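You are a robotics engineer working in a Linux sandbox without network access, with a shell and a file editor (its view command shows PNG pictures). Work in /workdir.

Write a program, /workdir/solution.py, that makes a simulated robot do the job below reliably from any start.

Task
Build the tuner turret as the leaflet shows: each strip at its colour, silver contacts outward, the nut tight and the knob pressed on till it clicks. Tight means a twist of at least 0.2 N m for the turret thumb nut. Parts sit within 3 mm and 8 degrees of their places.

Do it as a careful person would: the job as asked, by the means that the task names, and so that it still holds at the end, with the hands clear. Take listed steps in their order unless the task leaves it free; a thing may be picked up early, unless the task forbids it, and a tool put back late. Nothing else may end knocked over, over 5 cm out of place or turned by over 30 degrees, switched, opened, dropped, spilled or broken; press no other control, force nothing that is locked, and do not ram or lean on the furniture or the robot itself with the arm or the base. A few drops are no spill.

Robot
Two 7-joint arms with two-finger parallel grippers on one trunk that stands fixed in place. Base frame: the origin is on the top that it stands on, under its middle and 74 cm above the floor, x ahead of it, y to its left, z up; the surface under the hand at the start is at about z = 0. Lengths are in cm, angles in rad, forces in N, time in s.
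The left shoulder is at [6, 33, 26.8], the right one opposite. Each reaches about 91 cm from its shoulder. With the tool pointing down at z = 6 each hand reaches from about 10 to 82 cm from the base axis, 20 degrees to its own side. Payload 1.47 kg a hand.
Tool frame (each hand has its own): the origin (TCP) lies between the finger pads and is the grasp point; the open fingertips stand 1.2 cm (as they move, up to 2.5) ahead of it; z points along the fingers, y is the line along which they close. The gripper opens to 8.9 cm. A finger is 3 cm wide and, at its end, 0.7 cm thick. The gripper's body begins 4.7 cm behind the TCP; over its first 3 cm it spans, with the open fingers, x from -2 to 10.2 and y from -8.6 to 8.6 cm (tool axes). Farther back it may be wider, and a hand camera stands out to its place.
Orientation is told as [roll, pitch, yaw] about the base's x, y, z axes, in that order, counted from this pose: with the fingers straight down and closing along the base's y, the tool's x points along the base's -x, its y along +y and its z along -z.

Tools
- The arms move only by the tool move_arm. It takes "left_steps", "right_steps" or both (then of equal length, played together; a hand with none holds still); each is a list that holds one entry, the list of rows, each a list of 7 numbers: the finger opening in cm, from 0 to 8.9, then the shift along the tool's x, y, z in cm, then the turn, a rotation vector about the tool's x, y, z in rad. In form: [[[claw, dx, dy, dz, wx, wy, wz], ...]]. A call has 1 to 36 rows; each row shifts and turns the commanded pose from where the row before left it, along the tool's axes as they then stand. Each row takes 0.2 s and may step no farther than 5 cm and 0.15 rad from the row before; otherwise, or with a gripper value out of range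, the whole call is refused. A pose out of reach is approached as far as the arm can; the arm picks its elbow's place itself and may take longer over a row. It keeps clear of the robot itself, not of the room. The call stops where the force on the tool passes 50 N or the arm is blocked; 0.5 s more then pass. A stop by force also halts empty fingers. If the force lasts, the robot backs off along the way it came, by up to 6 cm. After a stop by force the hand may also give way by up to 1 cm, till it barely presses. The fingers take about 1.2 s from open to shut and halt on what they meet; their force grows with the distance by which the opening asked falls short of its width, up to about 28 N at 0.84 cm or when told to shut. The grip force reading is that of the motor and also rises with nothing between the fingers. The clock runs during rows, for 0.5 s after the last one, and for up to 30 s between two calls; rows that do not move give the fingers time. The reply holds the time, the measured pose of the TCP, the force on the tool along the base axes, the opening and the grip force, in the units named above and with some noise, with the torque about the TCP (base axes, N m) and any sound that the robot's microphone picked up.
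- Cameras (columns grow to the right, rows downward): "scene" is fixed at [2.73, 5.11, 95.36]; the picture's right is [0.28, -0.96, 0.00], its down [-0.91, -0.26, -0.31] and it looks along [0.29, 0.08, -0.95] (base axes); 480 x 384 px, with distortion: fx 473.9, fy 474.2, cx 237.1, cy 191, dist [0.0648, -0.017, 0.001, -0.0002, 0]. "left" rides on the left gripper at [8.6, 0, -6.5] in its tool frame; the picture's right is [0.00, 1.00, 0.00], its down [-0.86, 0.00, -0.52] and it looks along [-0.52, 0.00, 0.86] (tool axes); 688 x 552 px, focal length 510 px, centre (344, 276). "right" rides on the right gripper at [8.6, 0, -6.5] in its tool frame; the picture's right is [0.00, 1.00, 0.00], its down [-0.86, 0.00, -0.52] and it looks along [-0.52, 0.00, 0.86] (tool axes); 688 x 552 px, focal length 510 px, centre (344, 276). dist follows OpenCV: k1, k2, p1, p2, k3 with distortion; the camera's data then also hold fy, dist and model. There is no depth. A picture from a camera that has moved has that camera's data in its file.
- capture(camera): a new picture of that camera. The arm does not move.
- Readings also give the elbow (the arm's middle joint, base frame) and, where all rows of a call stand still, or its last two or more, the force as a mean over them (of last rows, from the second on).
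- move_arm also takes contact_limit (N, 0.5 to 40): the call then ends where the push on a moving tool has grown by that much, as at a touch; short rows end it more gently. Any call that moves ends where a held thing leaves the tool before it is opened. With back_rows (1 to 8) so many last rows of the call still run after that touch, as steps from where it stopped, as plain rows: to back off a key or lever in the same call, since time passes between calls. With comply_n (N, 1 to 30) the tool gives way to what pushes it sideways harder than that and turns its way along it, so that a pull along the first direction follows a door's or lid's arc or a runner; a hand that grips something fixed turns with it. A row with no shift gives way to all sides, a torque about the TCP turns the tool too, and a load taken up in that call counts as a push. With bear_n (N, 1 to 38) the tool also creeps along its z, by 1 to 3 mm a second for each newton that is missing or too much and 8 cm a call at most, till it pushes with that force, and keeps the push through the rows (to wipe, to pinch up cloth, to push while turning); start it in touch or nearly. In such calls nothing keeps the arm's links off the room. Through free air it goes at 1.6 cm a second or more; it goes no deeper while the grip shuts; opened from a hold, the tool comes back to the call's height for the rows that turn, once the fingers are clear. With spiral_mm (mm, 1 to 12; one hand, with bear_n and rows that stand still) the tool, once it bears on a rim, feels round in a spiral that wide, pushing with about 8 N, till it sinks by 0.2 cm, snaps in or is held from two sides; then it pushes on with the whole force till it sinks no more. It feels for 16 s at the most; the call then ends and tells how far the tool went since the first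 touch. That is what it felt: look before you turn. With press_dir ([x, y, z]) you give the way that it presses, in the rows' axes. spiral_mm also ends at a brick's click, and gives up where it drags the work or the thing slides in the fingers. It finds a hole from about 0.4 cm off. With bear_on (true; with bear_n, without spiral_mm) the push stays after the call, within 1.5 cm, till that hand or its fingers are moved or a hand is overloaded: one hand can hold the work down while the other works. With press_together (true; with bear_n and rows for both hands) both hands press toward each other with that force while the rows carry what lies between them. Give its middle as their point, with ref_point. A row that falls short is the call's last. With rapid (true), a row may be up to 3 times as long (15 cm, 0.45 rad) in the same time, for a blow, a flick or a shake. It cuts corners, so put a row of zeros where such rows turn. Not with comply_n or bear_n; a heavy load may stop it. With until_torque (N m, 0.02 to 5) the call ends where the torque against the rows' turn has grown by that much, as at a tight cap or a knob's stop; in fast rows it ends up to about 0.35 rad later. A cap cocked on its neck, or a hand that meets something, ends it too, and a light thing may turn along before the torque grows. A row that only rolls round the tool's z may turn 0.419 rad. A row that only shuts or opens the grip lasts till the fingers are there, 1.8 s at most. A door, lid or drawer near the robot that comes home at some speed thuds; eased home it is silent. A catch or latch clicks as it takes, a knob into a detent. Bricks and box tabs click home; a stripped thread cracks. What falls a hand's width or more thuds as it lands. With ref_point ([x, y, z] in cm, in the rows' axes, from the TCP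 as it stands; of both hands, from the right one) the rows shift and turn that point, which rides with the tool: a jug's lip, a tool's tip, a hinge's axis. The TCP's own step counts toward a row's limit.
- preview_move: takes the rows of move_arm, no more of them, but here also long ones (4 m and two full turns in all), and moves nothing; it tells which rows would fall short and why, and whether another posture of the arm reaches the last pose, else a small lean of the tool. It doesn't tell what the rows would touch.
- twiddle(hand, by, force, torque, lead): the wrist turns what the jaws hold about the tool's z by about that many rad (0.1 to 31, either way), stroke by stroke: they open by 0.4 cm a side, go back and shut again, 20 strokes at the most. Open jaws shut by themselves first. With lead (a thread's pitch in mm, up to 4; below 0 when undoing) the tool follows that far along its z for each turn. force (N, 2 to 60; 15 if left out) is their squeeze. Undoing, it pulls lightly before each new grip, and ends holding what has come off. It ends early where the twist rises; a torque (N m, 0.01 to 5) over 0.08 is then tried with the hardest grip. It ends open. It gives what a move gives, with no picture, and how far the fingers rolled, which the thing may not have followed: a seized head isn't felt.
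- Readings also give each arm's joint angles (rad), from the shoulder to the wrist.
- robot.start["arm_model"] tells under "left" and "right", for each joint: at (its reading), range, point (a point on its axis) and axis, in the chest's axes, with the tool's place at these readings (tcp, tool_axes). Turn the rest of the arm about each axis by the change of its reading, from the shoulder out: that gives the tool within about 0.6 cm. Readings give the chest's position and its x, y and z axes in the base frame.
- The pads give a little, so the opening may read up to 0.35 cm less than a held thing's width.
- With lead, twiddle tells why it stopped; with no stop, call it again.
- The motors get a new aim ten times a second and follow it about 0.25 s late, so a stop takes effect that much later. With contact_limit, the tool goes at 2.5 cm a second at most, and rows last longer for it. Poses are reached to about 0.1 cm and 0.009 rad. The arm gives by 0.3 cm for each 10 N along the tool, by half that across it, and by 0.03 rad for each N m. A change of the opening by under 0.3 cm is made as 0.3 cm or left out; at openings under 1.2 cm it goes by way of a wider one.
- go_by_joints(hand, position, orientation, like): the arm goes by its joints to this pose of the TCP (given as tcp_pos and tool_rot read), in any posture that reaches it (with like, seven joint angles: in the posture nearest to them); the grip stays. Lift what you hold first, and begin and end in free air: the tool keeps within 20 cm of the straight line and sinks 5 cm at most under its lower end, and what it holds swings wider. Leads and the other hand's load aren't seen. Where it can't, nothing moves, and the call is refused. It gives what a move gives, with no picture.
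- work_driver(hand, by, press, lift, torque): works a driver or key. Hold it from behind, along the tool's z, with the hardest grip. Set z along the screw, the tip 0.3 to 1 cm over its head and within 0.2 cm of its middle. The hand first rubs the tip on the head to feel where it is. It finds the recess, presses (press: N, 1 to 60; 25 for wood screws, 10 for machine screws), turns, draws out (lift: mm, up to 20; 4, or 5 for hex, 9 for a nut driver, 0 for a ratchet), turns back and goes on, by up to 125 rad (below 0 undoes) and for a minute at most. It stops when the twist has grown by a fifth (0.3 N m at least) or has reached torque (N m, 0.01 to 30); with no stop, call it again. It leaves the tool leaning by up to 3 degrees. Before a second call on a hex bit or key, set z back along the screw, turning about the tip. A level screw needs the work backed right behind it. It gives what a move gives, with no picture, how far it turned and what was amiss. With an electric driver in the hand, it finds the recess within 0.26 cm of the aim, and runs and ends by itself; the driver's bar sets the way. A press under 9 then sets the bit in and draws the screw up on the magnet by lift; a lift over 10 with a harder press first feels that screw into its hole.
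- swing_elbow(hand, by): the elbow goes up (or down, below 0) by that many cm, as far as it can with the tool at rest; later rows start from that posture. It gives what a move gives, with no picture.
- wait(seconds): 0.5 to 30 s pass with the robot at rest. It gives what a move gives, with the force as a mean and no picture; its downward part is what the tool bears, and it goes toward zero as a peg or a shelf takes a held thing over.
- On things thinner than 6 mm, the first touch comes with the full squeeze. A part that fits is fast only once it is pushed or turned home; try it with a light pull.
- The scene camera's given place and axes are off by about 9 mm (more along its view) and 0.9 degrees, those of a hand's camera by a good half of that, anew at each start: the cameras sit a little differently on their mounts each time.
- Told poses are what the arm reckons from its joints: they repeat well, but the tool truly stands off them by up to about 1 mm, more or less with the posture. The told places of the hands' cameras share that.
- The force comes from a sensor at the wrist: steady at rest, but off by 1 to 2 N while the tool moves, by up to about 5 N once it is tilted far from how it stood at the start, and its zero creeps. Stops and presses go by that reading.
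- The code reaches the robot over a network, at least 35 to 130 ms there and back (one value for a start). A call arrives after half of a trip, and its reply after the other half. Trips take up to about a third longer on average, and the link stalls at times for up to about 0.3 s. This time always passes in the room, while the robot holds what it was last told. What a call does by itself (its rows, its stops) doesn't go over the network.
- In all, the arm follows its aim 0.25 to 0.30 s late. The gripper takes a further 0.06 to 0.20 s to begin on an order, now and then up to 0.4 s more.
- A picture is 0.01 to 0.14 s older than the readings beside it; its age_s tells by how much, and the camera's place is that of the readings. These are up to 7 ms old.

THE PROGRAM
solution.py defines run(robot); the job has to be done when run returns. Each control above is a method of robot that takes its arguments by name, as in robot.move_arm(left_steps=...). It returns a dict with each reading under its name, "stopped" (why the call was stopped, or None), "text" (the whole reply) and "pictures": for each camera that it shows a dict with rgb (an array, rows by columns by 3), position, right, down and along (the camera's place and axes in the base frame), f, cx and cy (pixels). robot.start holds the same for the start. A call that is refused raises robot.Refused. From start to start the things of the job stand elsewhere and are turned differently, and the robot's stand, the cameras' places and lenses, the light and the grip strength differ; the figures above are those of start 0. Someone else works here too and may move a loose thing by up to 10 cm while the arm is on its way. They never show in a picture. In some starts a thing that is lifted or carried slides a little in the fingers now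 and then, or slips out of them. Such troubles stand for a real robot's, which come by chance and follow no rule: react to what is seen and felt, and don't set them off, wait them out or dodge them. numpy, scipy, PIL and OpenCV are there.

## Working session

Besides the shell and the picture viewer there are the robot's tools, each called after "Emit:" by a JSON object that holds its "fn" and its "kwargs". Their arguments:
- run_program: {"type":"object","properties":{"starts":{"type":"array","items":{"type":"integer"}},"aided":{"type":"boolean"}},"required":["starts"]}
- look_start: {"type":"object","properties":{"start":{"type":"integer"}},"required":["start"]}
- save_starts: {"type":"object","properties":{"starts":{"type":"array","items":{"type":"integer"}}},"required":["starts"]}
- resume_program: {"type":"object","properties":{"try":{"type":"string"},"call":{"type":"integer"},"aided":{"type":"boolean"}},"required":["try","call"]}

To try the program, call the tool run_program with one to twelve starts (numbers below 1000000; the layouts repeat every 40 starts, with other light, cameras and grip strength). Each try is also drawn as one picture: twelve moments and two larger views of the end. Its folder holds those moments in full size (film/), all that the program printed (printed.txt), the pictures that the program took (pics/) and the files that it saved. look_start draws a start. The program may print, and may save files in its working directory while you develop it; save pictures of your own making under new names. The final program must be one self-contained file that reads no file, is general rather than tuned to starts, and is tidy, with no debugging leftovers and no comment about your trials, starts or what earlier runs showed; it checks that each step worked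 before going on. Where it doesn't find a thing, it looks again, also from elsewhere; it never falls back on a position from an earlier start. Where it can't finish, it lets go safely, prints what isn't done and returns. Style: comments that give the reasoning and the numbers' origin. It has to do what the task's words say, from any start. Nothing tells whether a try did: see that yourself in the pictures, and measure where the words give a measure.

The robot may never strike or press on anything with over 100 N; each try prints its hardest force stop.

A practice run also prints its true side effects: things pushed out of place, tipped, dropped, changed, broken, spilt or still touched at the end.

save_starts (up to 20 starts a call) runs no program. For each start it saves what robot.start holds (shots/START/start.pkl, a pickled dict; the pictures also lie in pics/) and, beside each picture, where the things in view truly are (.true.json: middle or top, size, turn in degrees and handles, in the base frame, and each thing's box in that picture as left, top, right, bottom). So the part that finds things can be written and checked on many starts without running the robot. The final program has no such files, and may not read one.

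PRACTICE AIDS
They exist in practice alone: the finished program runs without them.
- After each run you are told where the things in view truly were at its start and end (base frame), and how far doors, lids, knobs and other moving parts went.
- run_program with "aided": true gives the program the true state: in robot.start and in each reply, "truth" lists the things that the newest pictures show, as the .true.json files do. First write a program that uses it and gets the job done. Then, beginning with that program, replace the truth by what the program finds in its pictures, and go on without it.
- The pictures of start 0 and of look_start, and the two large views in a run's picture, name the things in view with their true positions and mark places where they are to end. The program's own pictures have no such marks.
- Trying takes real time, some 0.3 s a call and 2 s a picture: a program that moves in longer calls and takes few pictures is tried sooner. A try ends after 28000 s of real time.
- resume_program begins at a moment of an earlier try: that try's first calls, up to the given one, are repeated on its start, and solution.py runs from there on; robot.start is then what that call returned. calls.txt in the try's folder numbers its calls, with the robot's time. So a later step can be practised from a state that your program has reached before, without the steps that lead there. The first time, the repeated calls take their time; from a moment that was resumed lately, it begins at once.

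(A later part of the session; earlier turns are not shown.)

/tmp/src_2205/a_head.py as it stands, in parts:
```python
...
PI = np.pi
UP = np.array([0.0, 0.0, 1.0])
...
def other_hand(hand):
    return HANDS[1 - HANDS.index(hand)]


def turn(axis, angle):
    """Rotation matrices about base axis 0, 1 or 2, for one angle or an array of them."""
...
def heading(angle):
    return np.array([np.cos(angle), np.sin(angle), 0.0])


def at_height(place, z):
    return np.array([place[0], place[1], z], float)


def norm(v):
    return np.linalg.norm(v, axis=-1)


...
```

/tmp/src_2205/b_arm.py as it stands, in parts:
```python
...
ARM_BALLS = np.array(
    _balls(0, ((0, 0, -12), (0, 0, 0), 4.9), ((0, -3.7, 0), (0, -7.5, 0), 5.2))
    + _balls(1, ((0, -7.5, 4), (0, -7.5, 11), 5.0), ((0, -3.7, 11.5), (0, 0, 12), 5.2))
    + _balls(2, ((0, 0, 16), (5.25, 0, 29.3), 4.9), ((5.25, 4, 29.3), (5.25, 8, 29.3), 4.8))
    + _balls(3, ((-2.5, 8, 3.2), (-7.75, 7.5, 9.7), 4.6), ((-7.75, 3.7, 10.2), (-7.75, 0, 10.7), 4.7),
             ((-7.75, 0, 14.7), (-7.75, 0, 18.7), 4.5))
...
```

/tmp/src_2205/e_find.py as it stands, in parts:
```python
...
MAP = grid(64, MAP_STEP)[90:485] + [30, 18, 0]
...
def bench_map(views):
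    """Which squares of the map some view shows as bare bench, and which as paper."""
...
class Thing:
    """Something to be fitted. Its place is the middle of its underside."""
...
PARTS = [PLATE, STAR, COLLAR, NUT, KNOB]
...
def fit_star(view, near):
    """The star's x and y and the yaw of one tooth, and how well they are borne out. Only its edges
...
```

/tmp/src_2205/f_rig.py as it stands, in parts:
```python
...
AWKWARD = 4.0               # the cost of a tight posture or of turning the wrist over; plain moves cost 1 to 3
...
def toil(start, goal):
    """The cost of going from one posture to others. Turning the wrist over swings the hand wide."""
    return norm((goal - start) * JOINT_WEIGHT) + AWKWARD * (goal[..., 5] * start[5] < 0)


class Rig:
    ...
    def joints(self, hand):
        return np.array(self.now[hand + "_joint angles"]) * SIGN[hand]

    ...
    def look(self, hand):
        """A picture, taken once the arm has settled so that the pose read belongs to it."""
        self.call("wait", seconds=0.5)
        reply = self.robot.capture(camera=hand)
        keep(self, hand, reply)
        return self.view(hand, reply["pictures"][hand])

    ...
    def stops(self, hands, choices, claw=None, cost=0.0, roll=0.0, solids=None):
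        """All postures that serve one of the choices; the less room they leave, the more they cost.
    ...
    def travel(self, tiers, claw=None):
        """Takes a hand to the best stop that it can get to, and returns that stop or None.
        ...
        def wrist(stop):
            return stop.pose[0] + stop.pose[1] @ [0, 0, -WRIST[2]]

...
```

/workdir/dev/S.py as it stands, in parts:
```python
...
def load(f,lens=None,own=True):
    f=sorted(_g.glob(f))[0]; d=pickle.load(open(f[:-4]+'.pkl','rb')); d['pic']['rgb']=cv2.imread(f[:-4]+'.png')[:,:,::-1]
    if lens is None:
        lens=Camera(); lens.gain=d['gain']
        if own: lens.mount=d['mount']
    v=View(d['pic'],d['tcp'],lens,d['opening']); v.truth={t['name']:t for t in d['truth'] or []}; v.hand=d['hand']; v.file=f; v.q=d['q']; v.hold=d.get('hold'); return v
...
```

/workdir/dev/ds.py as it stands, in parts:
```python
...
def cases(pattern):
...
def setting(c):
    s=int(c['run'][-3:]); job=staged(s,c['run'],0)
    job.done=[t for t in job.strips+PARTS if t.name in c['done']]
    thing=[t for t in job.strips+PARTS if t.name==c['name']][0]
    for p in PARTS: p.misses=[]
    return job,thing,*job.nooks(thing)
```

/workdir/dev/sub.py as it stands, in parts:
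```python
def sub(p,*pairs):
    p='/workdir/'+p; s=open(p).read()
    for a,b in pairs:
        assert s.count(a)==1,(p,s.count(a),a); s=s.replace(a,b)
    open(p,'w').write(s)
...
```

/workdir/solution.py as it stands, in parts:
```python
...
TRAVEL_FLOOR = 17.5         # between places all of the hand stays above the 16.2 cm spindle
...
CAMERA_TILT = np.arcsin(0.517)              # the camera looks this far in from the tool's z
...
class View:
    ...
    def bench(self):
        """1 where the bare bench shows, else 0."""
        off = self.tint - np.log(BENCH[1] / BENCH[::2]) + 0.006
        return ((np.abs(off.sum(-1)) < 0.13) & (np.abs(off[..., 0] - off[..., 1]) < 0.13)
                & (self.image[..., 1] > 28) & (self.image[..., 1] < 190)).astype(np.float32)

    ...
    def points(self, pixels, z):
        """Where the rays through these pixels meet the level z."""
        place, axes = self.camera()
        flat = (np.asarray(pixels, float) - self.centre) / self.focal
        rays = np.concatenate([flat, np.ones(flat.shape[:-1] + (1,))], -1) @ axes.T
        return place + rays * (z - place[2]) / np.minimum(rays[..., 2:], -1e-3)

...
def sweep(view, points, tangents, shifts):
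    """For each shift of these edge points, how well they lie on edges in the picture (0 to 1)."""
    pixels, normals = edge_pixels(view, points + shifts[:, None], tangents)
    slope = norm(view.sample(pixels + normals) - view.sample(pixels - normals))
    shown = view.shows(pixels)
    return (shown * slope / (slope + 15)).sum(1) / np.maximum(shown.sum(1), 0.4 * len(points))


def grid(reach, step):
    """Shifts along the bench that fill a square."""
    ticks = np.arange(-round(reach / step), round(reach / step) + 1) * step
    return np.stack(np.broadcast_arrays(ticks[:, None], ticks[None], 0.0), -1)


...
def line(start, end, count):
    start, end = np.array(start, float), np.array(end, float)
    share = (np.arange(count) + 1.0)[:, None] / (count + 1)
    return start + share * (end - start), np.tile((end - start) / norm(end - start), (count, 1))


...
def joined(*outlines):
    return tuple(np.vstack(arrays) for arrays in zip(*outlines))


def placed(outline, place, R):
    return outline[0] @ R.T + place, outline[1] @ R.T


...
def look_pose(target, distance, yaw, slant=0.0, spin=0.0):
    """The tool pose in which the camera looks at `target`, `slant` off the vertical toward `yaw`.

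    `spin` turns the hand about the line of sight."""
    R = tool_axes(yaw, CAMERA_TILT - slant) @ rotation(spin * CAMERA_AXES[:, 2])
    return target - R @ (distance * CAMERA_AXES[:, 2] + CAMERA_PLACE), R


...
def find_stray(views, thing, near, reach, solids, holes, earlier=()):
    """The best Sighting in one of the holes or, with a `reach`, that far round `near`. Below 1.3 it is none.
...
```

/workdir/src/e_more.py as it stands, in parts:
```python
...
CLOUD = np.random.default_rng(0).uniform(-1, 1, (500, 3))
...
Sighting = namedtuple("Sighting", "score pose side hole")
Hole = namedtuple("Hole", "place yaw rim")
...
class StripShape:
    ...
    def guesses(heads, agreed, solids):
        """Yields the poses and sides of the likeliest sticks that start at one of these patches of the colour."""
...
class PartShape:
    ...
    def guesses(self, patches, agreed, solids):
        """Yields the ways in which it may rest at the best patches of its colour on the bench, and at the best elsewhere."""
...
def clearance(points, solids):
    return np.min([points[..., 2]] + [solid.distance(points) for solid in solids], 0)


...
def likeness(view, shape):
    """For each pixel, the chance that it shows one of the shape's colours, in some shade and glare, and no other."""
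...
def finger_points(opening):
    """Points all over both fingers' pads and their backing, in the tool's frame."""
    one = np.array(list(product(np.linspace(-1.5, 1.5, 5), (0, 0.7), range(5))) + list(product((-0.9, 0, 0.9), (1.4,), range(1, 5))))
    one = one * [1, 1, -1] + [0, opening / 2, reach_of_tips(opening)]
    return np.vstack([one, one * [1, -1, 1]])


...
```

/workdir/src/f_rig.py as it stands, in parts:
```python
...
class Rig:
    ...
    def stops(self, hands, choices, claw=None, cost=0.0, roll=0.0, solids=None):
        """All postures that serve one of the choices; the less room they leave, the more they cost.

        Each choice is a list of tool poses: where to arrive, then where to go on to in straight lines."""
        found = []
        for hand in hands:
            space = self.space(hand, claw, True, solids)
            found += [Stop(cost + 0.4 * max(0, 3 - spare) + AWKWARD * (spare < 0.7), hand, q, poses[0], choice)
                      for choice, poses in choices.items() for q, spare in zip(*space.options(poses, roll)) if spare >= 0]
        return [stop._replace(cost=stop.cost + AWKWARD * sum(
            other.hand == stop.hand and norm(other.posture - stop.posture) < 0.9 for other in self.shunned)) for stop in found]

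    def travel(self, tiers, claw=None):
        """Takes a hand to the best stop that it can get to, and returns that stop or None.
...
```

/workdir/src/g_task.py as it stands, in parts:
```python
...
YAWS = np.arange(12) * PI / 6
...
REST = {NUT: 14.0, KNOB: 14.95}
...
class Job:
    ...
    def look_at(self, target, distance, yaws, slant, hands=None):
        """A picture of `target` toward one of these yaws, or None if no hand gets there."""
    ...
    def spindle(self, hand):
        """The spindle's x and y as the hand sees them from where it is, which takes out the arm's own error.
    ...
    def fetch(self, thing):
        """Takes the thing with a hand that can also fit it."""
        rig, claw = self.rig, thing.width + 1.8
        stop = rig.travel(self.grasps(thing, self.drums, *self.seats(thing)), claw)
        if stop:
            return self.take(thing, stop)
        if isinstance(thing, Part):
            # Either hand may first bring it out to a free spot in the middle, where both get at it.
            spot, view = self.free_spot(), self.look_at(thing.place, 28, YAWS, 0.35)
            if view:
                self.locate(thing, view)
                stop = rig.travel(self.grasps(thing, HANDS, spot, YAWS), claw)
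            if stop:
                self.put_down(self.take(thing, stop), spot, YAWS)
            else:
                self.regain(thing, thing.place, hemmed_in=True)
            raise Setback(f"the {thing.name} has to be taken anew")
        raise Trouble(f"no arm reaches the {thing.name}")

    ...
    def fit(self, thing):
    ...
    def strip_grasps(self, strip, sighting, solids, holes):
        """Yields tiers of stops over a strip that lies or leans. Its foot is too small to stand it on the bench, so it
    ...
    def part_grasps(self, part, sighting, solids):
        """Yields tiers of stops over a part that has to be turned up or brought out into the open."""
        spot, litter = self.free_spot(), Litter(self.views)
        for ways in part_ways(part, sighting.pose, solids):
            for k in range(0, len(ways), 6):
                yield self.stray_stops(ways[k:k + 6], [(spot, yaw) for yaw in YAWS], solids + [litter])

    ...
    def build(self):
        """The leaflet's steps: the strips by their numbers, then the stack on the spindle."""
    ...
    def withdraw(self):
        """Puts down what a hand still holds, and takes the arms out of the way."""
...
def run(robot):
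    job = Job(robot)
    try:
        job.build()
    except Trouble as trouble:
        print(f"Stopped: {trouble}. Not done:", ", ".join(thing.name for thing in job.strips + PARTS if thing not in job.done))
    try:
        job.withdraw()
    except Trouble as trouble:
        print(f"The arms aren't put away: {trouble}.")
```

```bash
cd /workdir && ls src; head -30 src/a_head.py | head -5; sed -n 1,60p src/b_arm.py; grep -n "#" src/d_view.py src/e_find.py | cut -c1-175
```

```text
a_head.py
b_arm.py
c_room.py
d_view.py
e_find.py
e_more.py
f_rig.py
g_task.py
from collections import namedtuple
from contextlib import suppress
from functools import cached_property
from itertools import chain, islice, product

# ---------------------------------------------------------------------------------------------
# The arms: kinematics and shape. The lengths are those of robot.start["arm_model"]. The arms
# are mirror images; one chain serves both if the left one's joints 1, 3, 5 and 7 change their sign.
# ---------------------------------------------------------------------------------------------

SHOULDER = {"left": np.array([6.0, 33.0, 26.8]), "right": np.array([6.0, -33.0, 26.8])}
SIGN = {"left": np.array([-1, 1, -1, 1, -1, 1, -1]), "right": np.ones(7)}
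UPPER_ARM = np.array([5.25, 0.0, 29.3])
FOREARM = np.array([-7.75, 0.0, 34.25])
WRIST = np.array([-7.6, 0.0, 24.7])
FLANGE = np.diag([-1.0, -1.0, 1.0])
JOINT_LOW = np.array([-3.054, -2.025, -3.054, -0.052, -3.054, -1.658, -3.054])
JOINT_HIGH = np.array([3.054, 2.059, 3.054, 3.159, 3.054, 3.107, 3.054])


def link_frames(hand, q):
    """Origins (n, 7, 3) and axes (n, 7, 3, 3) of links 1 to 6 and of the tool, for n postures."""
    q = np.atleast_2d(q)
    axes, R = [], np.eye(3)
    for joint in range(7):
        R = R @ turn(1 if joint % 2 else 2, q[:, joint])
        axes.append(R)
    shoulder = np.broadcast_to(SHOULDER[hand], (len(q), 3))
    elbow = shoulder + axes[2] @ UPPER_ARM
    wrist = elbow + axes[3] @ FOREARM
    axes[6] = axes[6] @ FLANGE
    origins = [shoulder, shoulder, shoulder, elbow, wrist, wrist, wrist + axes[5] @ WRIST]
    return np.stack(origins, 1), np.stack(axes, 1)


def tool_pose(hand, q):
    origins, axes = link_frames(hand, q)
    return origins[0, 6], axes[0, 6]


def postures(hand, place, R, rolls):
    """All postures that reach a tool pose with the last joint at one of the angles `rolls`."""
    R6 = R @ FLANGE @ turn(2, -rolls)
    reach = place - R6 @ WRIST - SHOULDER[hand]
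    a, b = norm(UPPER_ARM), norm(FOREARM)
    bend = (norm(reach) ** 2 - a * a - b * b) / (2 * a * b)
    ok = np.abs(bend) < 1
    R6, reach, rolls = R6[ok], reach[ok], rolls[ok]
    q4 = np.arccos(bend[ok]) + np.arctan2(UPPER_ARM[0], UPPER_ARM[2]) - np.arctan2(FOREARM[0], FOREARM[2])
    # The elbow may swivel round the line from shoulder to wrist. Joint 5's axis has to stand
    # square to joint 6's, which leaves two places on that circle.
    line = turn(1, -q4) @ UPPER_ARM + FOREARM
    line /= norm(line)[:, None]
    u = reach / norm(reach)[:, None]
    across = R6[:, :, 1] - u * (R6[:, :, 1] * u).sum(1, keepdims=True)
    cosine = -line[:, 2] * (R6[:, :, 1] * u).sum(1) / (line[:, 0] * norm(across) + 1e-12)
    across /= norm(across)[:, None] + 1e-12
    ok = np.abs(cosine) < 1
    sine = np.sqrt(np.clip(1 - cosine ** 2, 0, 1))
    found = []
    for side in (1, -1):
        v = cosine[:, None] * across + side * sine[:, None] * np.cross(u, across)
        z = line[:, 2:] * u + line[:, :1] * v
        x = line[:, :1] * u - line[:, 2:] * v
        R4 = np.stack([x, np.cross(z, x), z], 2)
src/d_view.py:1:# ---------------------------------------------------------------------------------------------
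src/d_view.py:2:# Pictures from the hand cameras.
src/d_view.py:3:# ---------------------------------------------------------------------------------------------
src/d_view.py:6:CAMERA_TILT = np.arcsin(0.517)              # the camera looks this far in from the tool's z
src/d_view.py:10:BENCH = np.array([85.0, 100.0, 84.0])       # the bench's green, to which all pictures are balanced
src/d_view.py:17:        self.mount = np.zeros(6)    # how far it sits off its told mounting: shift (tool axes), turn (its own)
src/d_view.py:18:        self.gain = np.ones(3)      # takes out its brightness and colour cast
src/d_view.py:57:        # Half the width, outer side, rear and front of the pad, of its backing and of the knuckle.
src/d_view.py:64:        # Before the calibration the fingers may show 30 pixels off.
src/d_view.py:86:        padded = np.resize(flat, (len(flat) // 1000 + 1, 1000, 2))      # remap wants short sides
src/d_view.py:139:            soft = np.sign(miss) * scale * np.sqrt(np.log1p((miss / scale) ** 2))   # stray edges count little
src/e_find.py:1:# ---------------------------------------------------------------------------------------------
src/e_find.py:2:# The things of the job and how they are found. Sizes were measured in close pictures.
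src/e_find.py:3:# ---------------------------------------------------------------------------------------------
src/e_find.py:5:# Channels 2 to 13, as they follow each other clockwise round the drum.
src/e_find.py:10:SLOT_ANGLES = -np.arange(12) * PI / 6       # from the red slot, whose direction is the drum's yaw
src/e_find.py:11:DOTS, PATCHES = (2.2, 7.88), (5.6, 1.35)    # radius and height of the drum's two rings of colours
src/e_find.py:18:# The part of the bench that the arms can work on, as a map with squares of MAP_STEP.
src/e_find.py:90:    # The centres say little of the yaw; the edges do, once it is within about two degrees.
src/e_find.py:103:    if (free & view.shows(view.pixels(points))).sum() < 25:     # a hand that leans far looks past it
src/e_find.py:117:    # The colours give it to within 1 cm and 8 degrees, and the edges the rest.
src/e_find.py:163:LEAFLET_TOP = 30.0          # they are 26.5 cm tall
src/e_find.py:169:    wide = cv2.morphologyEx(bare.astype(np.uint8), cv2.MORPH_OPEN, np.ones((9, 9)))      # a grey printed line may pass for bench
src/e_find.py:184:        # It may go on wherever the bench behind that line wasn't seen to be bare.
src/e_find.py:195:# The strips stand in a block, 3 by 4. In their own frame x points to the contacts and z up.
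src/e_find.py:265:    # The back of a strip shows its copper coil, with a redness of about 0.5; the front has about 0.1.
src/e_find.py:282:        self.width = width      # across it where the fingers take it
src/e_find.py:283:        self.tips = tips        # height of the fingertips over its underside
src/e_find.py:284:        self.seat = seat        # height of its underside in the finished turret
src/e_find.py:286:        self.misses = []        # where it was looked for in vain
src/e_find.py:301:        self.view = None        # the picture in which it was found
src/e_find.py:406:HEAD_EDGES = rectangle(0, 0, 6.65, 0.57, 0.57, 8)       # the top of a strip's head, where its chamfer ends
src/e_find.py:411:    # The lower edge of the head's side is part of the outline, or else the top's edges may be taken to lie there.
```

```bash
cd /workdir && awk 'length>125 && $0 !~ /^ *(log|keep|tag)\(/ {print FILENAME":"FNR":"$0}' src/*.py; grep -n "support" src/e_find.py src/g_task.py | cut -c1-170
```

```text
src/b_arm.py:110:    balls = np.vstack([ARM_BALLS * [1, 1, 1 if hand == "left" else -1, 1, 1], np.c_[np.full(len(tool_balls), 6), tool_balls]])
src/e_find.py:143:    return MAP[cv2.morphologyEx(bench_map(views)[0].astype(np.uint8), cv2.MORPH_OPEN, np.ones((15, 9))) > 0, 1].max(initial=48)
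src/e_find.py:169:    wide = cv2.morphologyEx(bare.astype(np.uint8), cv2.MORPH_OPEN, np.ones((9, 9)))      # a grey printed line may pass for bench
src/e_find.py:305:PLATE = Part("retaining plate", [STEEL], [(3.0, 0, 0.2), (1.1, 0.2, 1.4)], 0.43, [(3.0, 0.2), (1.1, 1.4), (0.48, 1.4)], 2.15, 0.45, 9.7)
src/e_find.py:309:KNOB = Part("knob", [COLOURS["black"], BRASS], [(1.9, 0, 0.2), (1.42, 0.2, 2.0)], 0.0, [(1.9, 0.1), (1.12, 2.0)], 2.9, 0.7, 14.8)
src/e_more.py:21:    return joined(*(line(a, b, int(norm(b - a) / 0.4)) for a, b in product(corners, corners) if (a != b).sum() == 1 == (a < b).sum()))
src/e_more.py:32:    # For each side, the tilts and heights of the middle with which it rests on a flat. With its contacts up, its foot droops.
src/e_more.py:45:                            *(placed(circle(0.12, 0, 4), [0.66, 0, z], turn(1, PI / 2)) for z in np.linspace(-2.25, 0.65, 6)))
src/e_more.py:105:        chord, ends = np.sqrt(np.maximum(inside, 0) / square), (np.array([low, high])[:, None] - points[:, 2:]) / (sight[2] + 1e-9)
src/e_more.py:121:        """Yields the poses in which its rims fit best on the low solids in an area, where its colour may hardly stand out."""
src/e_more.py:126:            scores = sum(sweep(view, *placed(self.rims, 0, turn(1, tilt)), middles) for view in views) if len(middles) else ()
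src/e_more.py:136:        return [np.r_[at_height(middle, max(middle[2], ground[2] + 0.9)), yaw + flip, abs(flip - 0.45)] for yaw in yaws for flip in (0, PI)]
src/e_more.py:178:    # On the spindle these two have the colour of what is under them, and only their edges tell: 0.6 of them are met, else 0.3.
src/e_more.py:184:    chances, cloud = [likeness(view, shape) for view in views], CLOUD * (np.array([thing.radius, thing.radius, thing.height / 2]) + 0.55)
src/e_more.py:193:            grown, wide = (np.ones((2 * int(r * cm) + 1,) * 2, np.uint8) for r in (spread, thing.radius + 0.3 + blur + spread))
src/e_more.py:199:        """How well the colour (up to 1) and the edges (up to their weight) above the height `rim` fit in each view, at nearly equal poses."""
src/e_more.py:206:                scores.append(np.full(len(poses), 0.35 * (1 + edge_weight)))    # out of sight, which speaks neither for nor against
src/e_more.py:248:            sightings = [s for k, s in enumerate(sightings) if all(norm(marks[k] - mark) > 0.25 for mark in marks[:k])][:kept]
src/e_more.py:251:    cells = grid(reach, 0.3)[:, :, None] + at_height(near, 0) + np.arange(0.3, max(solid.top for solid in solids if solid.top < 16) + 1, 0.3)[:, None] * UP
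src/e_more.py:258:    tries = [Sighting(0, pose, side, None) for pose, side in (shape.guesses(patches, agreed, solids) if len(patches) and reach else ())]
src/e_more.py:273:# How far a grip's point may lie off the pads' middle line and behind their tips, and the share of a strip's head that they then miss.
src/e_more.py:280:    one = np.array(list(product(np.linspace(-1.5, 1.5, 5), (0, 0.7), range(5))) + list(product((-0.9, 0, 0.9), (1.4,), range(1, 5))))
src/f_rig.py:152:            other.hand == stop.hand and norm(other.posture - stop.posture) < 0.9 for other in self.shunned)) for stop in found]
src/f_rig.py:160:            return stop.cost + share * toil(self.joints(stop.hand), stop.posture) + (other_hand(stop.hand) not in self.parked)
src/f_rig.py:181:                stops = [s._replace(cost=s.cost + 1.0 * (s.hand == stop.hand and norm(wrist(s) - wrist(stop)) < 3)) for s in stops]
src/g_task.py:60:            laying.append((lean ** 2 + lack + 2 * skew + 0.1 * grip - under / 2, Thing(strip.name, 1.2, 3.4, width, 0, 0), frame, tool))
src/g_task.py:128:        distance = max(distance, (TRAVEL_FLOOR + 11 - target[2]) / np.cos(slant))   # the fingertips are 11 cm under the camera at most
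src/g_task.py:153:        """Pictures of the whole bench. The left hand goes farther out for as long as the wall turns out to be farther off."""
src/g_task.py:155:            self.views += filter(None, [self.look_at(np.array([26, y, 0]), 48, (0.5, -0.5, 0, PI / 2, -PI / 2), 0.0, [hand])])
src/g_task.py:206:            if rig.travel([rig.stops([hand], {(yaw, side): [look_pose(at_height(self.drum, 0) + side * heading(yaw + PI / 2), 30, yaw)]
src/g_task.py:236:        looks = (self.look_at(at_height(self.block, 5), 30, sides + offset, CAMERA_TILT) for offset in (0.25, -0.25, 0.0, 0.4, -0.4))
src/g_task.py:266:        gone = [place for other in PARTS[:PARTS.index(part)] for place in other.misses + [other.place]]    # old pictures show them
src/g_task.py:309:                                 {angle: descent(thing, goal, goal_yaws[0] + angle, pitch) for angle in turns}, thing.width + 1)
src/g_task.py:524:        return solids, holes if isinstance(thing, Strip) else [Hole(at_height(self.drum, REST.get(thing, thing.seat)), 0.0, 0.0)]
src/g_task.py:572:                if clearance(end + np.vstack([finger_points(thing.width), finger_points(claw)]) @ axes.T, solids).min() > 0.2:
src/g_task.py:660:            stop = rig.travel(self.strip_grasps(thing, sighting, solids, holes) if strip else self.part_grasps(thing, sighting, solids), 1.7)
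src/g_task.py:803:        print(f"Stopped: {trouble}. Not done:", ", ".join(thing.name for thing in job.strips + PARTS if thing not in job.done))
src/e_find.py:93:    numbers, support = fit(views, model, numbers, (8, 6, 4, 2.5, 2), doubt)
src/e_find.py:95:    log("calibration", numbers.round(3).tolist(), support)
src/e_find.py:96:    return numbers[:3], support
src/e_find.py:107:    place, support = fit([view], lambda xy, v: drum_model(np.r_[xy, drum[2]], v, covered), guess, (2.5, 2))
src/e_find.py:108:    log("drum seen", (place - drum[:2]).round(3), round(support, 2))
src/e_find.py:109:    return (place, True) if support > 0.42 else (drum[:2], False)
src/e_find.py:124:    drum, support = fit(views, lambda pose, view: drum_model(pose, view, True), poses[k] + shifts[j], (3, 2.5, 2))
src/e_find.py:125:    log("drum traced", drum, support)
src/e_find.py:126:    return drum if support > 0.5 else None
src/e_find.py:393:        pose, support = fit_star(view, near)
src/e_find.py:394:        return pose[:2], support
src/e_find.py:401:    exact, support = fit_part(view, part, at_height(place, 0))
src/e_find.py:402:    log("part", part.name, exact, round(score, 2), round(support, 2))
src/e_find.py:403:    return at_height(exact if support > 0.3 else place, 0) if score > 0.55 or support > 0.7 else None
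src/e_find.py:415:    pose, support = fit([view], lambda p, _: (*placed(edges, at_height(p, near[2]), turn(2, p[2])), True),
src/e_find.py:417:    log("head", pose - np.r_[near[:2], yaw], round(scores.max(), 2), round(support, 2))
src/g_task.py:209:            drum, support = calibrate(views, self.drum) if len(views) >= 4 else (None, 0)
src/g_task.py:210:            if support > 0.5:
src/g_task.py:709:            pose, support = fit_star(rig.look(hand), seat)
src/g_task.py:711:            log("star", support, np.degrees(off))
```

```bash
cd /workdir && cp -r src /tmp/src_2300 && sed -n 404,424p src/e_find.py && python - <<'E'
exec(open('dev/sub.py').read())
sub('src/a_head.py',('from collections import namedtuple\n','''"""Builds the tuner turret: twelve strips into the slots of their colours with the contacts outward,
then plate, star, collar, nut (tightened) and knob (pressed till it clicks) onto the spindle.

The hand cameras find everything. They are first calibrated on the drum's coloured marks, since their
told places are off by more than the slots allow. Each thing is looked at once more just before it is
taken, and the drum just before it is put in. A thing that has been moved or has slipped out is sought,
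stood up again and fetched anew. Lengths are in cm and angles in rad, in the base frame unless said otherwise.
"""

from collections import namedtuple
'''))
sub('src/b_arm.py',('''    balls = np.vstack([ARM_BALLS * [1, 1, 1 if hand == "left" else -1, 1, 1], np.c_[np.full(len(tool_balls), 6), tool_balls]])
''','''    mirror = [1, 1, 1 if hand == "left" else -1, 1, 1]
    balls = np.vstack([ARM_BALLS * mirror, np.c_[np.full(len(tool_balls), 6), tool_balls]])
'''))
sub('src/e_find.py',
('''    return MAP[cv2.morphologyEx(bench_map(views)[0].astype(np.uint8), cv2.MORPH_OPEN, np.ones((15, 9))) > 0, 1].max(initial=48)
''','''    bare = cv2.morphologyEx(bench_map(views)[0].astype(np.uint8), cv2.MORPH_OPEN, np.ones((15, 9)))
    return MAP[bare > 0, 1].max(initial=48)
'''),
('''    wide = cv2.morphologyEx(bare.astype(np.uint8), cv2.MORPH_OPEN, np.ones((9, 9)))      # a grey printed line may pass for bench
''','''    # Only wide stretches count as bare: a grey printed line may pass for bench.
    wide = cv2.morphologyEx(bare.astype(np.uint8), cv2.MORPH_OPEN, np.ones((9, 9)))
'''),
('''0.43, [(3.0, 0.2), (1.1, 1.4), (0.48, 1.4)], 2.15''','''0.43,
             [(3.0, 0.2), (1.1, 1.4), (0.48, 1.4)], 2.15'''),
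('''(1.42, 0.2, 2.0)], 0.0, [(1.9, 0.1)''','''(1.42, 0.2, 2.0)], 0.0,
            [(1.9, 0.1)'''),
('''    pose, support = fit([view], lambda p, _: (*placed(edges, at_height(p, near[2]), turn(2, p[2])), True),
''','''    pose, _ = fit([view], lambda p, _: (*placed(edges, at_height(p, near[2]), turn(2, p[2])), True),
'''),
(''', round(scores.max(), 2), round(support, 2))''',''', round(scores.max(), 2))'''))
sub('src/e_more.py',
('''    return joined(*(line(a, b, int(norm(b - a) / 0.4)) for a, b in product(corners, corners) if (a != b).sum() == 1 == (a < b).sum()))
''','''    return joined(*(line(a, b, int(norm(b - a) / 0.4))
                    for a, b in product(corners, corners) if (a != b).sum() == 1 == (a < b).sum()))
'''),
('''with which it rests on a flat. With its contacts up, its foot droops.''','''with which it rests on a flat.
    # With its contacts up, its foot droops.'''),
('''turn(1, PI / 2)) for z in np.linspace(-2.25''','''turn(1, PI / 2))
                              for z in np.linspace(-2.25'''),
('''        chord, ends = np.sqrt(np.maximum(inside, 0) / square), (np.array([low, high])[:, None] - points[:, 2:]) / (sight[2] + 1e-9)
''','''        chord = np.sqrt(np.maximum(inside, 0) / square)
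        ends = (np.array([low, high])[:, None] - points[:, 2:]) / (sight[2] + 1e-9)
'''),
('''"""Yields the poses in which its rims fit best on the low solids in an area, where its colour may hardly stand out."""''',
 '''"""Yields the poses in which its rims fit best on an area's low solids, where its colour may not stand out."""'''),
('''            scores = sum(sweep(view, *placed(self.rims, 0, turn(1, tilt)), middles) for view in views) if len(middles) else ()
            for _ in range(4 if len(scores) else 0):
''','''            if not len(middles):
                continue
            scores = sum(sweep(view, *placed(self.rims, 0, turn(1, tilt)), middles) for view in views)
            for _ in range(4):
'''),
('''        return [np.r_[at_height(middle, max(middle[2], ground[2] + 0.9)), yaw + flip, abs(flip - 0.45)] for yaw in yaws for flip in (0, PI)]
''','''        middle = at_height(middle, max(middle[2], ground[2] + 0.9))
        return [np.r_[middle, yaw + flip, abs(flip - 0.45)] for yaw in yaws for flip in (0, PI)]
'''),
('''    # On the spindle these two have the colour of what is under them, and only their edges tell: 0.6 of them are met, else 0.3.
''','''    # On the spindle these two have the colour of what is under them, so only their edges tell:
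    # about 0.6 of them are met there, and 0.3 by chance.
'''),
('''    chances, cloud = [likeness(view, shape) for view in views], CLOUD * (np.array([thing.radius, thing.radius, thing.height / 2]) + 0.55)

''','''    chances = [likeness(view, shape) for view in views]
    cloud = CLOUD * (np.array([thing.radius, thing.radius, thing.height / 2]) + 0.55)
'''),
('''            grown, wide = (np.ones((2 * int(r * cm) + 1,) * 2, np.uint8) for r in (spread''','''            grown, wide = (np.ones((2 * int(r * cm) + 1,) * 2, np.uint8)
                           for r in (spread'''),
('''        """How well the colour (up to 1) and the edges (up to their weight) above the height `rim` fit in each view, at nearly equal poses."""
''','''        """How well the colour (up to 1) and the edges (up to their weight) above the height `rim` fit
        in each view, at nearly equal poses."""
'''),
('''                scores.append(np.full(len(poses), 0.35 * (1 + edge_weight)))    # out of sight, which speaks neither for nor against
''','''                # Out of sight, which speaks neither for nor against it.
                scores.append(np.full(len(poses), 0.35 * (1 + edge_weight)))
'''),
('''for k, s in enumerate(sightings) if all(norm(marks[k]''','''for k, s in enumerate(sightings)
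                         if all(norm(marks[k]'''),
('''    cells = grid(reach, 0.3)[:, :, None] + at_height(near, 0) + np.arange(0.3, max(solid.top for solid in solids if solid.top < 16) + 1, 0.3)[:, None] * UP
''','''    heights = np.arange(0.3, max(solid.top for solid in solids if solid.top < 16) + 1, 0.3)
    cells = grid(reach, 0.3)[:, :, None] + at_height(near, 0) + heights[:, None] * UP
'''),
('''    tries = [Sighting(0, pose, side, None) for pose, side in (shape.guesses(patches, agreed, solids) if len(patches) and reach else ())]
''','''    guesses = shape.guesses(patches, agreed, solids) if len(patches) and reach else ()
    tries = [Sighting(0, pose, side, None) for pose, side in guesses]
'''),
('''# How far a grip's point may lie off the pads' middle line and behind their tips, and the share of a strip's head that they then miss.
''','''# How far a grip's point may lie off the pads' middle line and behind their tips,
# and the share of a strip's head that they then miss.
'''),
('''    one = np.array(list(product(np.linspace(-1.5, 1.5, 5), (0, 0.7), range(5))) + list(product((-0.9, 0, 0.9), (1.4,), range(1, 5))))
    one = one * [1, 1, -1]''','''    pad, backing = product(np.linspace(-1.5, 1.5, 5), (0, 0.7), range(5)), product((-0.9, 0, 0.9), (1.4,), range(1, 5))
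    one = np.array([*pad, *backing]) * [1, 1, -1]'''))
sub('src/f_rig.py',
('''        return [stop._replace(cost=stop.cost + AWKWARD * sum(
            other.hand == stop.hand and norm(other.posture - stop.posture) < 0.9 for other in self.shunned)) for stop in found]
''','''        return [stop._replace(cost=stop.cost + AWKWARD * sum(
            other.hand == stop.hand and norm(other.posture - stop.posture) < 0.9 for other in self.shunned))
            for stop in found]
'''),
('''            return stop.cost + share * toil(self.joints(stop.hand), stop.posture) + (other_hand(stop.hand) not in self.parked)
''','''            parking = other_hand(stop.hand) not in self.parked
            return stop.cost + share * toil(self.joints(stop.hand), stop.posture) + parking
'''),
('''norm(wrist(s) - wrist(stop)) < 3)) for s in stops]''','''norm(wrist(s) - wrist(stop)) < 3))
                         for s in stops]'''))
sub('src/g_task.py',
('''            laying.append((lean ** 2 + lack + 2 * skew + 0.1 * grip - under / 2, Thing(strip.name, 1.2, 3.4, width, 0, 0), frame, tool))
''','''            cost = lean ** 2 + lack + 2 * skew + 0.1 * grip - under / 2
            laying.append((cost, Thing(strip.name, 1.2, 3.4, width, 0, 0), frame, tool))
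'''),
('''        distance = max(distance, (TRAVEL_FLOOR + 11 - target[2]) / np.cos(slant))   # the fingertips are 11 cm under the camera at most
''','''        # The fingertips are 11 cm under the camera at most.
        distance = max(distance, (TRAVEL_FLOOR + 11 - target[2]) / np.cos(slant))
'''),
('''The left hand goes farther out for as long as the wall turns out to be farther off."""''','''The left hand goes farther out for as long as the wall proves farther off."""'''),
('''            self.views += filter(None, [self.look_at(np.array([26, y, 0]), 48, (0.5, -0.5, 0, PI / 2, -PI / 2), 0.0, [hand])])
''','''            view = self.look_at(np.array([26, y, 0]), 48, (0.5, -0.5, 0, PI / 2, -PI / 2), 0.0, [hand])
            self.views += filter(None, [view])
'''),
('''            if rig.travel([rig.stops([hand], {(yaw, side): [look_pose(at_height(self.drum, 0) + side * heading(yaw + PI / 2), 30, yaw)]
                                              for yaw in YAWS[sides] for side in (-5, 5)}, 6.0)], 6.0):
''','''            above = {(yaw, side): [look_pose(at_height(self.drum, 0) + side * heading(yaw + PI / 2), 30, yaw)]
                     for yaw in YAWS[sides] for side in (-5, 5)}
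            if rig.travel([rig.stops([hand], above, 6.0)], 6.0):
'''),
('''sides + offset, CAMERA_TILT) for offset in''','''sides + offset, CAMERA_TILT)
                 for offset in'''),
('''        gone = [place for other in PARTS[:PARTS.index(part)] for place in other.misses + [other.place]]    # old pictures show them
''','''        # Old pictures still show the parts that were taken before it.
        gone = [place for other in PARTS[:PARTS.index(part)] for place in other.misses + [other.place]]
'''),
('''for angle in turns}, thing.width + 1)''','''for angle in turns},
                                 thing.width + 1)'''),
('''        return solids, holes if isinstance(thing, Strip) else [Hole(at_height(self.drum, REST.get(thing, thing.seat)), 0.0, 0.0)]
''','''        if isinstance(thing, Part):
            holes = [Hole(at_height(self.drum, REST.get(thing, thing.seat)), 0.0, 0.0)]
        return solids, holes
'''),
('''                if clearance(end + np.vstack([finger_points(thing.width), finger_points(claw)]) @ axes.T, solids).min() > 0.2:
''','''                fingers = end + np.vstack([finger_points(thing.width), finger_points(claw)]) @ axes.T
                if clearance(fingers, solids).min() > 0.2:
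'''),
('''            stop = rig.travel(self.strip_grasps(thing, sighting, solids, holes) if strip else self.part_grasps(thing, sighting, solids), 1.7)
''','''            stop = rig.travel(self.strip_grasps(thing, sighting, solids, holes) if strip
                              else self.part_grasps(thing, sighting, solids), 1.7)
'''),
('''        print(f"Stopped: {trouble}. Not done:", ", ".join(thing.name for thing in job.strips + PARTS if thing not in job.done))
''','''        left = ", ".join(thing.name for thing in job.strips + PARTS if thing not in job.done)
        print(f"Stopped: {trouble}. Not done: {left}.")
'''),
('''            pose, support = fit_star(rig.look(hand), seat)''','''            pose, _ = fit_star(rig.look(hand), seat)'''),
('''log("star", support, np.degrees(off))''','''log("star", np.degrees(off))'''))
E
python dev/final.py && python dev/lint.py | cut -c1-200; grep -n "pose, _ = fit(\[view\]" -A2 solution.py
```

```text
HEAD_EDGES = rectangle(0, 0, 6.65, 0.57, 0.57, 8)       # the top of a strip's head, where its chamfer ends


def find_head(view, near, yaw):
    """The place of an upright strip within 0.4 cm of `near`, or None."""
    # The lower edge of the head's side is part of the outline, or else the top's edges may be taken to lie there.
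    x = 0.6 * np.sign((view.camera()[0] - near) @ heading(yaw))
    edges, shifts = joined(HEAD_EDGES, line((x, -0.6, 5.35), (x, 0.6, 5.35), 8)), grid(0.4, 0.05).reshape(-1, 3)
    scores = sweep(view, *placed(edges, near, turn(2, yaw)), shifts) - norm(shifts) ** 2
    pose, support = fit([view], lambda p, _: (*placed(edges, at_height(p, near[2]), turn(2, p[2])), True),
                        np.r_[(near + shifts[scores.argmax()])[:2], yaw], (2.5, 2), np.array([1, 1, 0.02]))
    log("head", pose - np.r_[near[:2], yaw], round(scores.max(), 2), round(support, 2))
    return pose[:2] if scores.max() > 0.35 else None


def head_lift(view, seat, yaw):
    """How far above its seat a strip stands in its slot."""
    shifts = (np.arange(-0.3, 2.5, 0.05)[:, None, None, None] * UP + grid(0.05, 0.05)).reshape(-1, 3)
    return shifts[sweep(view, *placed(HEAD_EDGES, seat, turn(2, yaw)), shifts).argmax(), 2]
unused arg edges sight 1034
unused arg guesses agreed 1097
2325 lines; over 130: [] over 120: 32
['def misses(trial):', 'return np.concatenate([((view.pixels(model(trial, view)[0][use]) - marked) * nor', 'def residuals(trial):', 'miss, scale = misses(trial), max(0.4, reach / 5)', 'return soft if 
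974:    pose, _ = fit([view], lambda p, _: (*placed(edges, at_height(p, near[2]), turn(2, p[2])), True),
975-                        np.r_[(near + shifts[scores.argmax()])[:2], yaw], (2.5, 2), np.array([1, 1, 0.02]))
976-    return pose[:2] if scores.max() > 0.35 else None
```

```bash
cd /workdir && python - <<'E'
exec(open('dev/sub.py').read())
sub('src/e_find.py',('''                        np.r_[(near + shifts[scores.argmax()])''','''                  np.r_[(near + shifts[scores.argmax()])'''))
sub('src/g_task.py',('''        job.build()
    except Trouble as trouble:''','''        job.build()
    except (Trouble, robot.Refused) as trouble:'''),('''        job.withdraw()
    except Trouble as trouble:''','''        job.withdraw()
    except (Trouble, robot.Refused) as trouble:'''))
E
cat > /tmp/p7.py <<'E'
exec(open('/workdir/dev/ds.py').read())
C=cases('046_start171')
for c in [c for c in C if c['name']=='red strip'][:1]+[c for c in C if c['name']=='retaining plate'][:2]:
    job,thing,solids,holes=setting(c); views=[load(f) for f in c['files']]
    s=find_stray(views,thing,c['target'],c['reach'],solids,holes); print(c['name'],c['reach'],s.score,s.pose,c['tries'][0])
print(finger_points(1.0).shape)
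E
python /tmp/p7.py && python dev/final.py && python dev/lint.py | cut -c1-100 && cp solution.py /tmp/final_v1.py && cp -r src /tmp/src_v1
```

```text
red strip 18 2.373360823823573 [37.06  9.27  0.41  7.42  1.5 ] (2.37, 2, [37.06, 9.27, 0.41, 7.42, 1.5], False)
retaining plate 18 2.4067595328349234 [30.35 19.04  0.7   7.55  3.14] (2.41, 0, [30.34, 19.03, 0.7, 7.57, 3.14], False)
retaining plate 3 1.7840004044254316 [30.37 19.13  0.7  -0.88  3.14] (1.79, 0, [30.37, 19.13, 0.7, -0.88, 3.14], False)
(124, 3)
unused arg edges sight 1034
unused arg guesses agreed 1097
2325 lines; over 130: [] over 120: 32
['def misses(trial):', 'return np.concatenate([((view.pixels(model(trial, view)[0][use]) - marked) *
```

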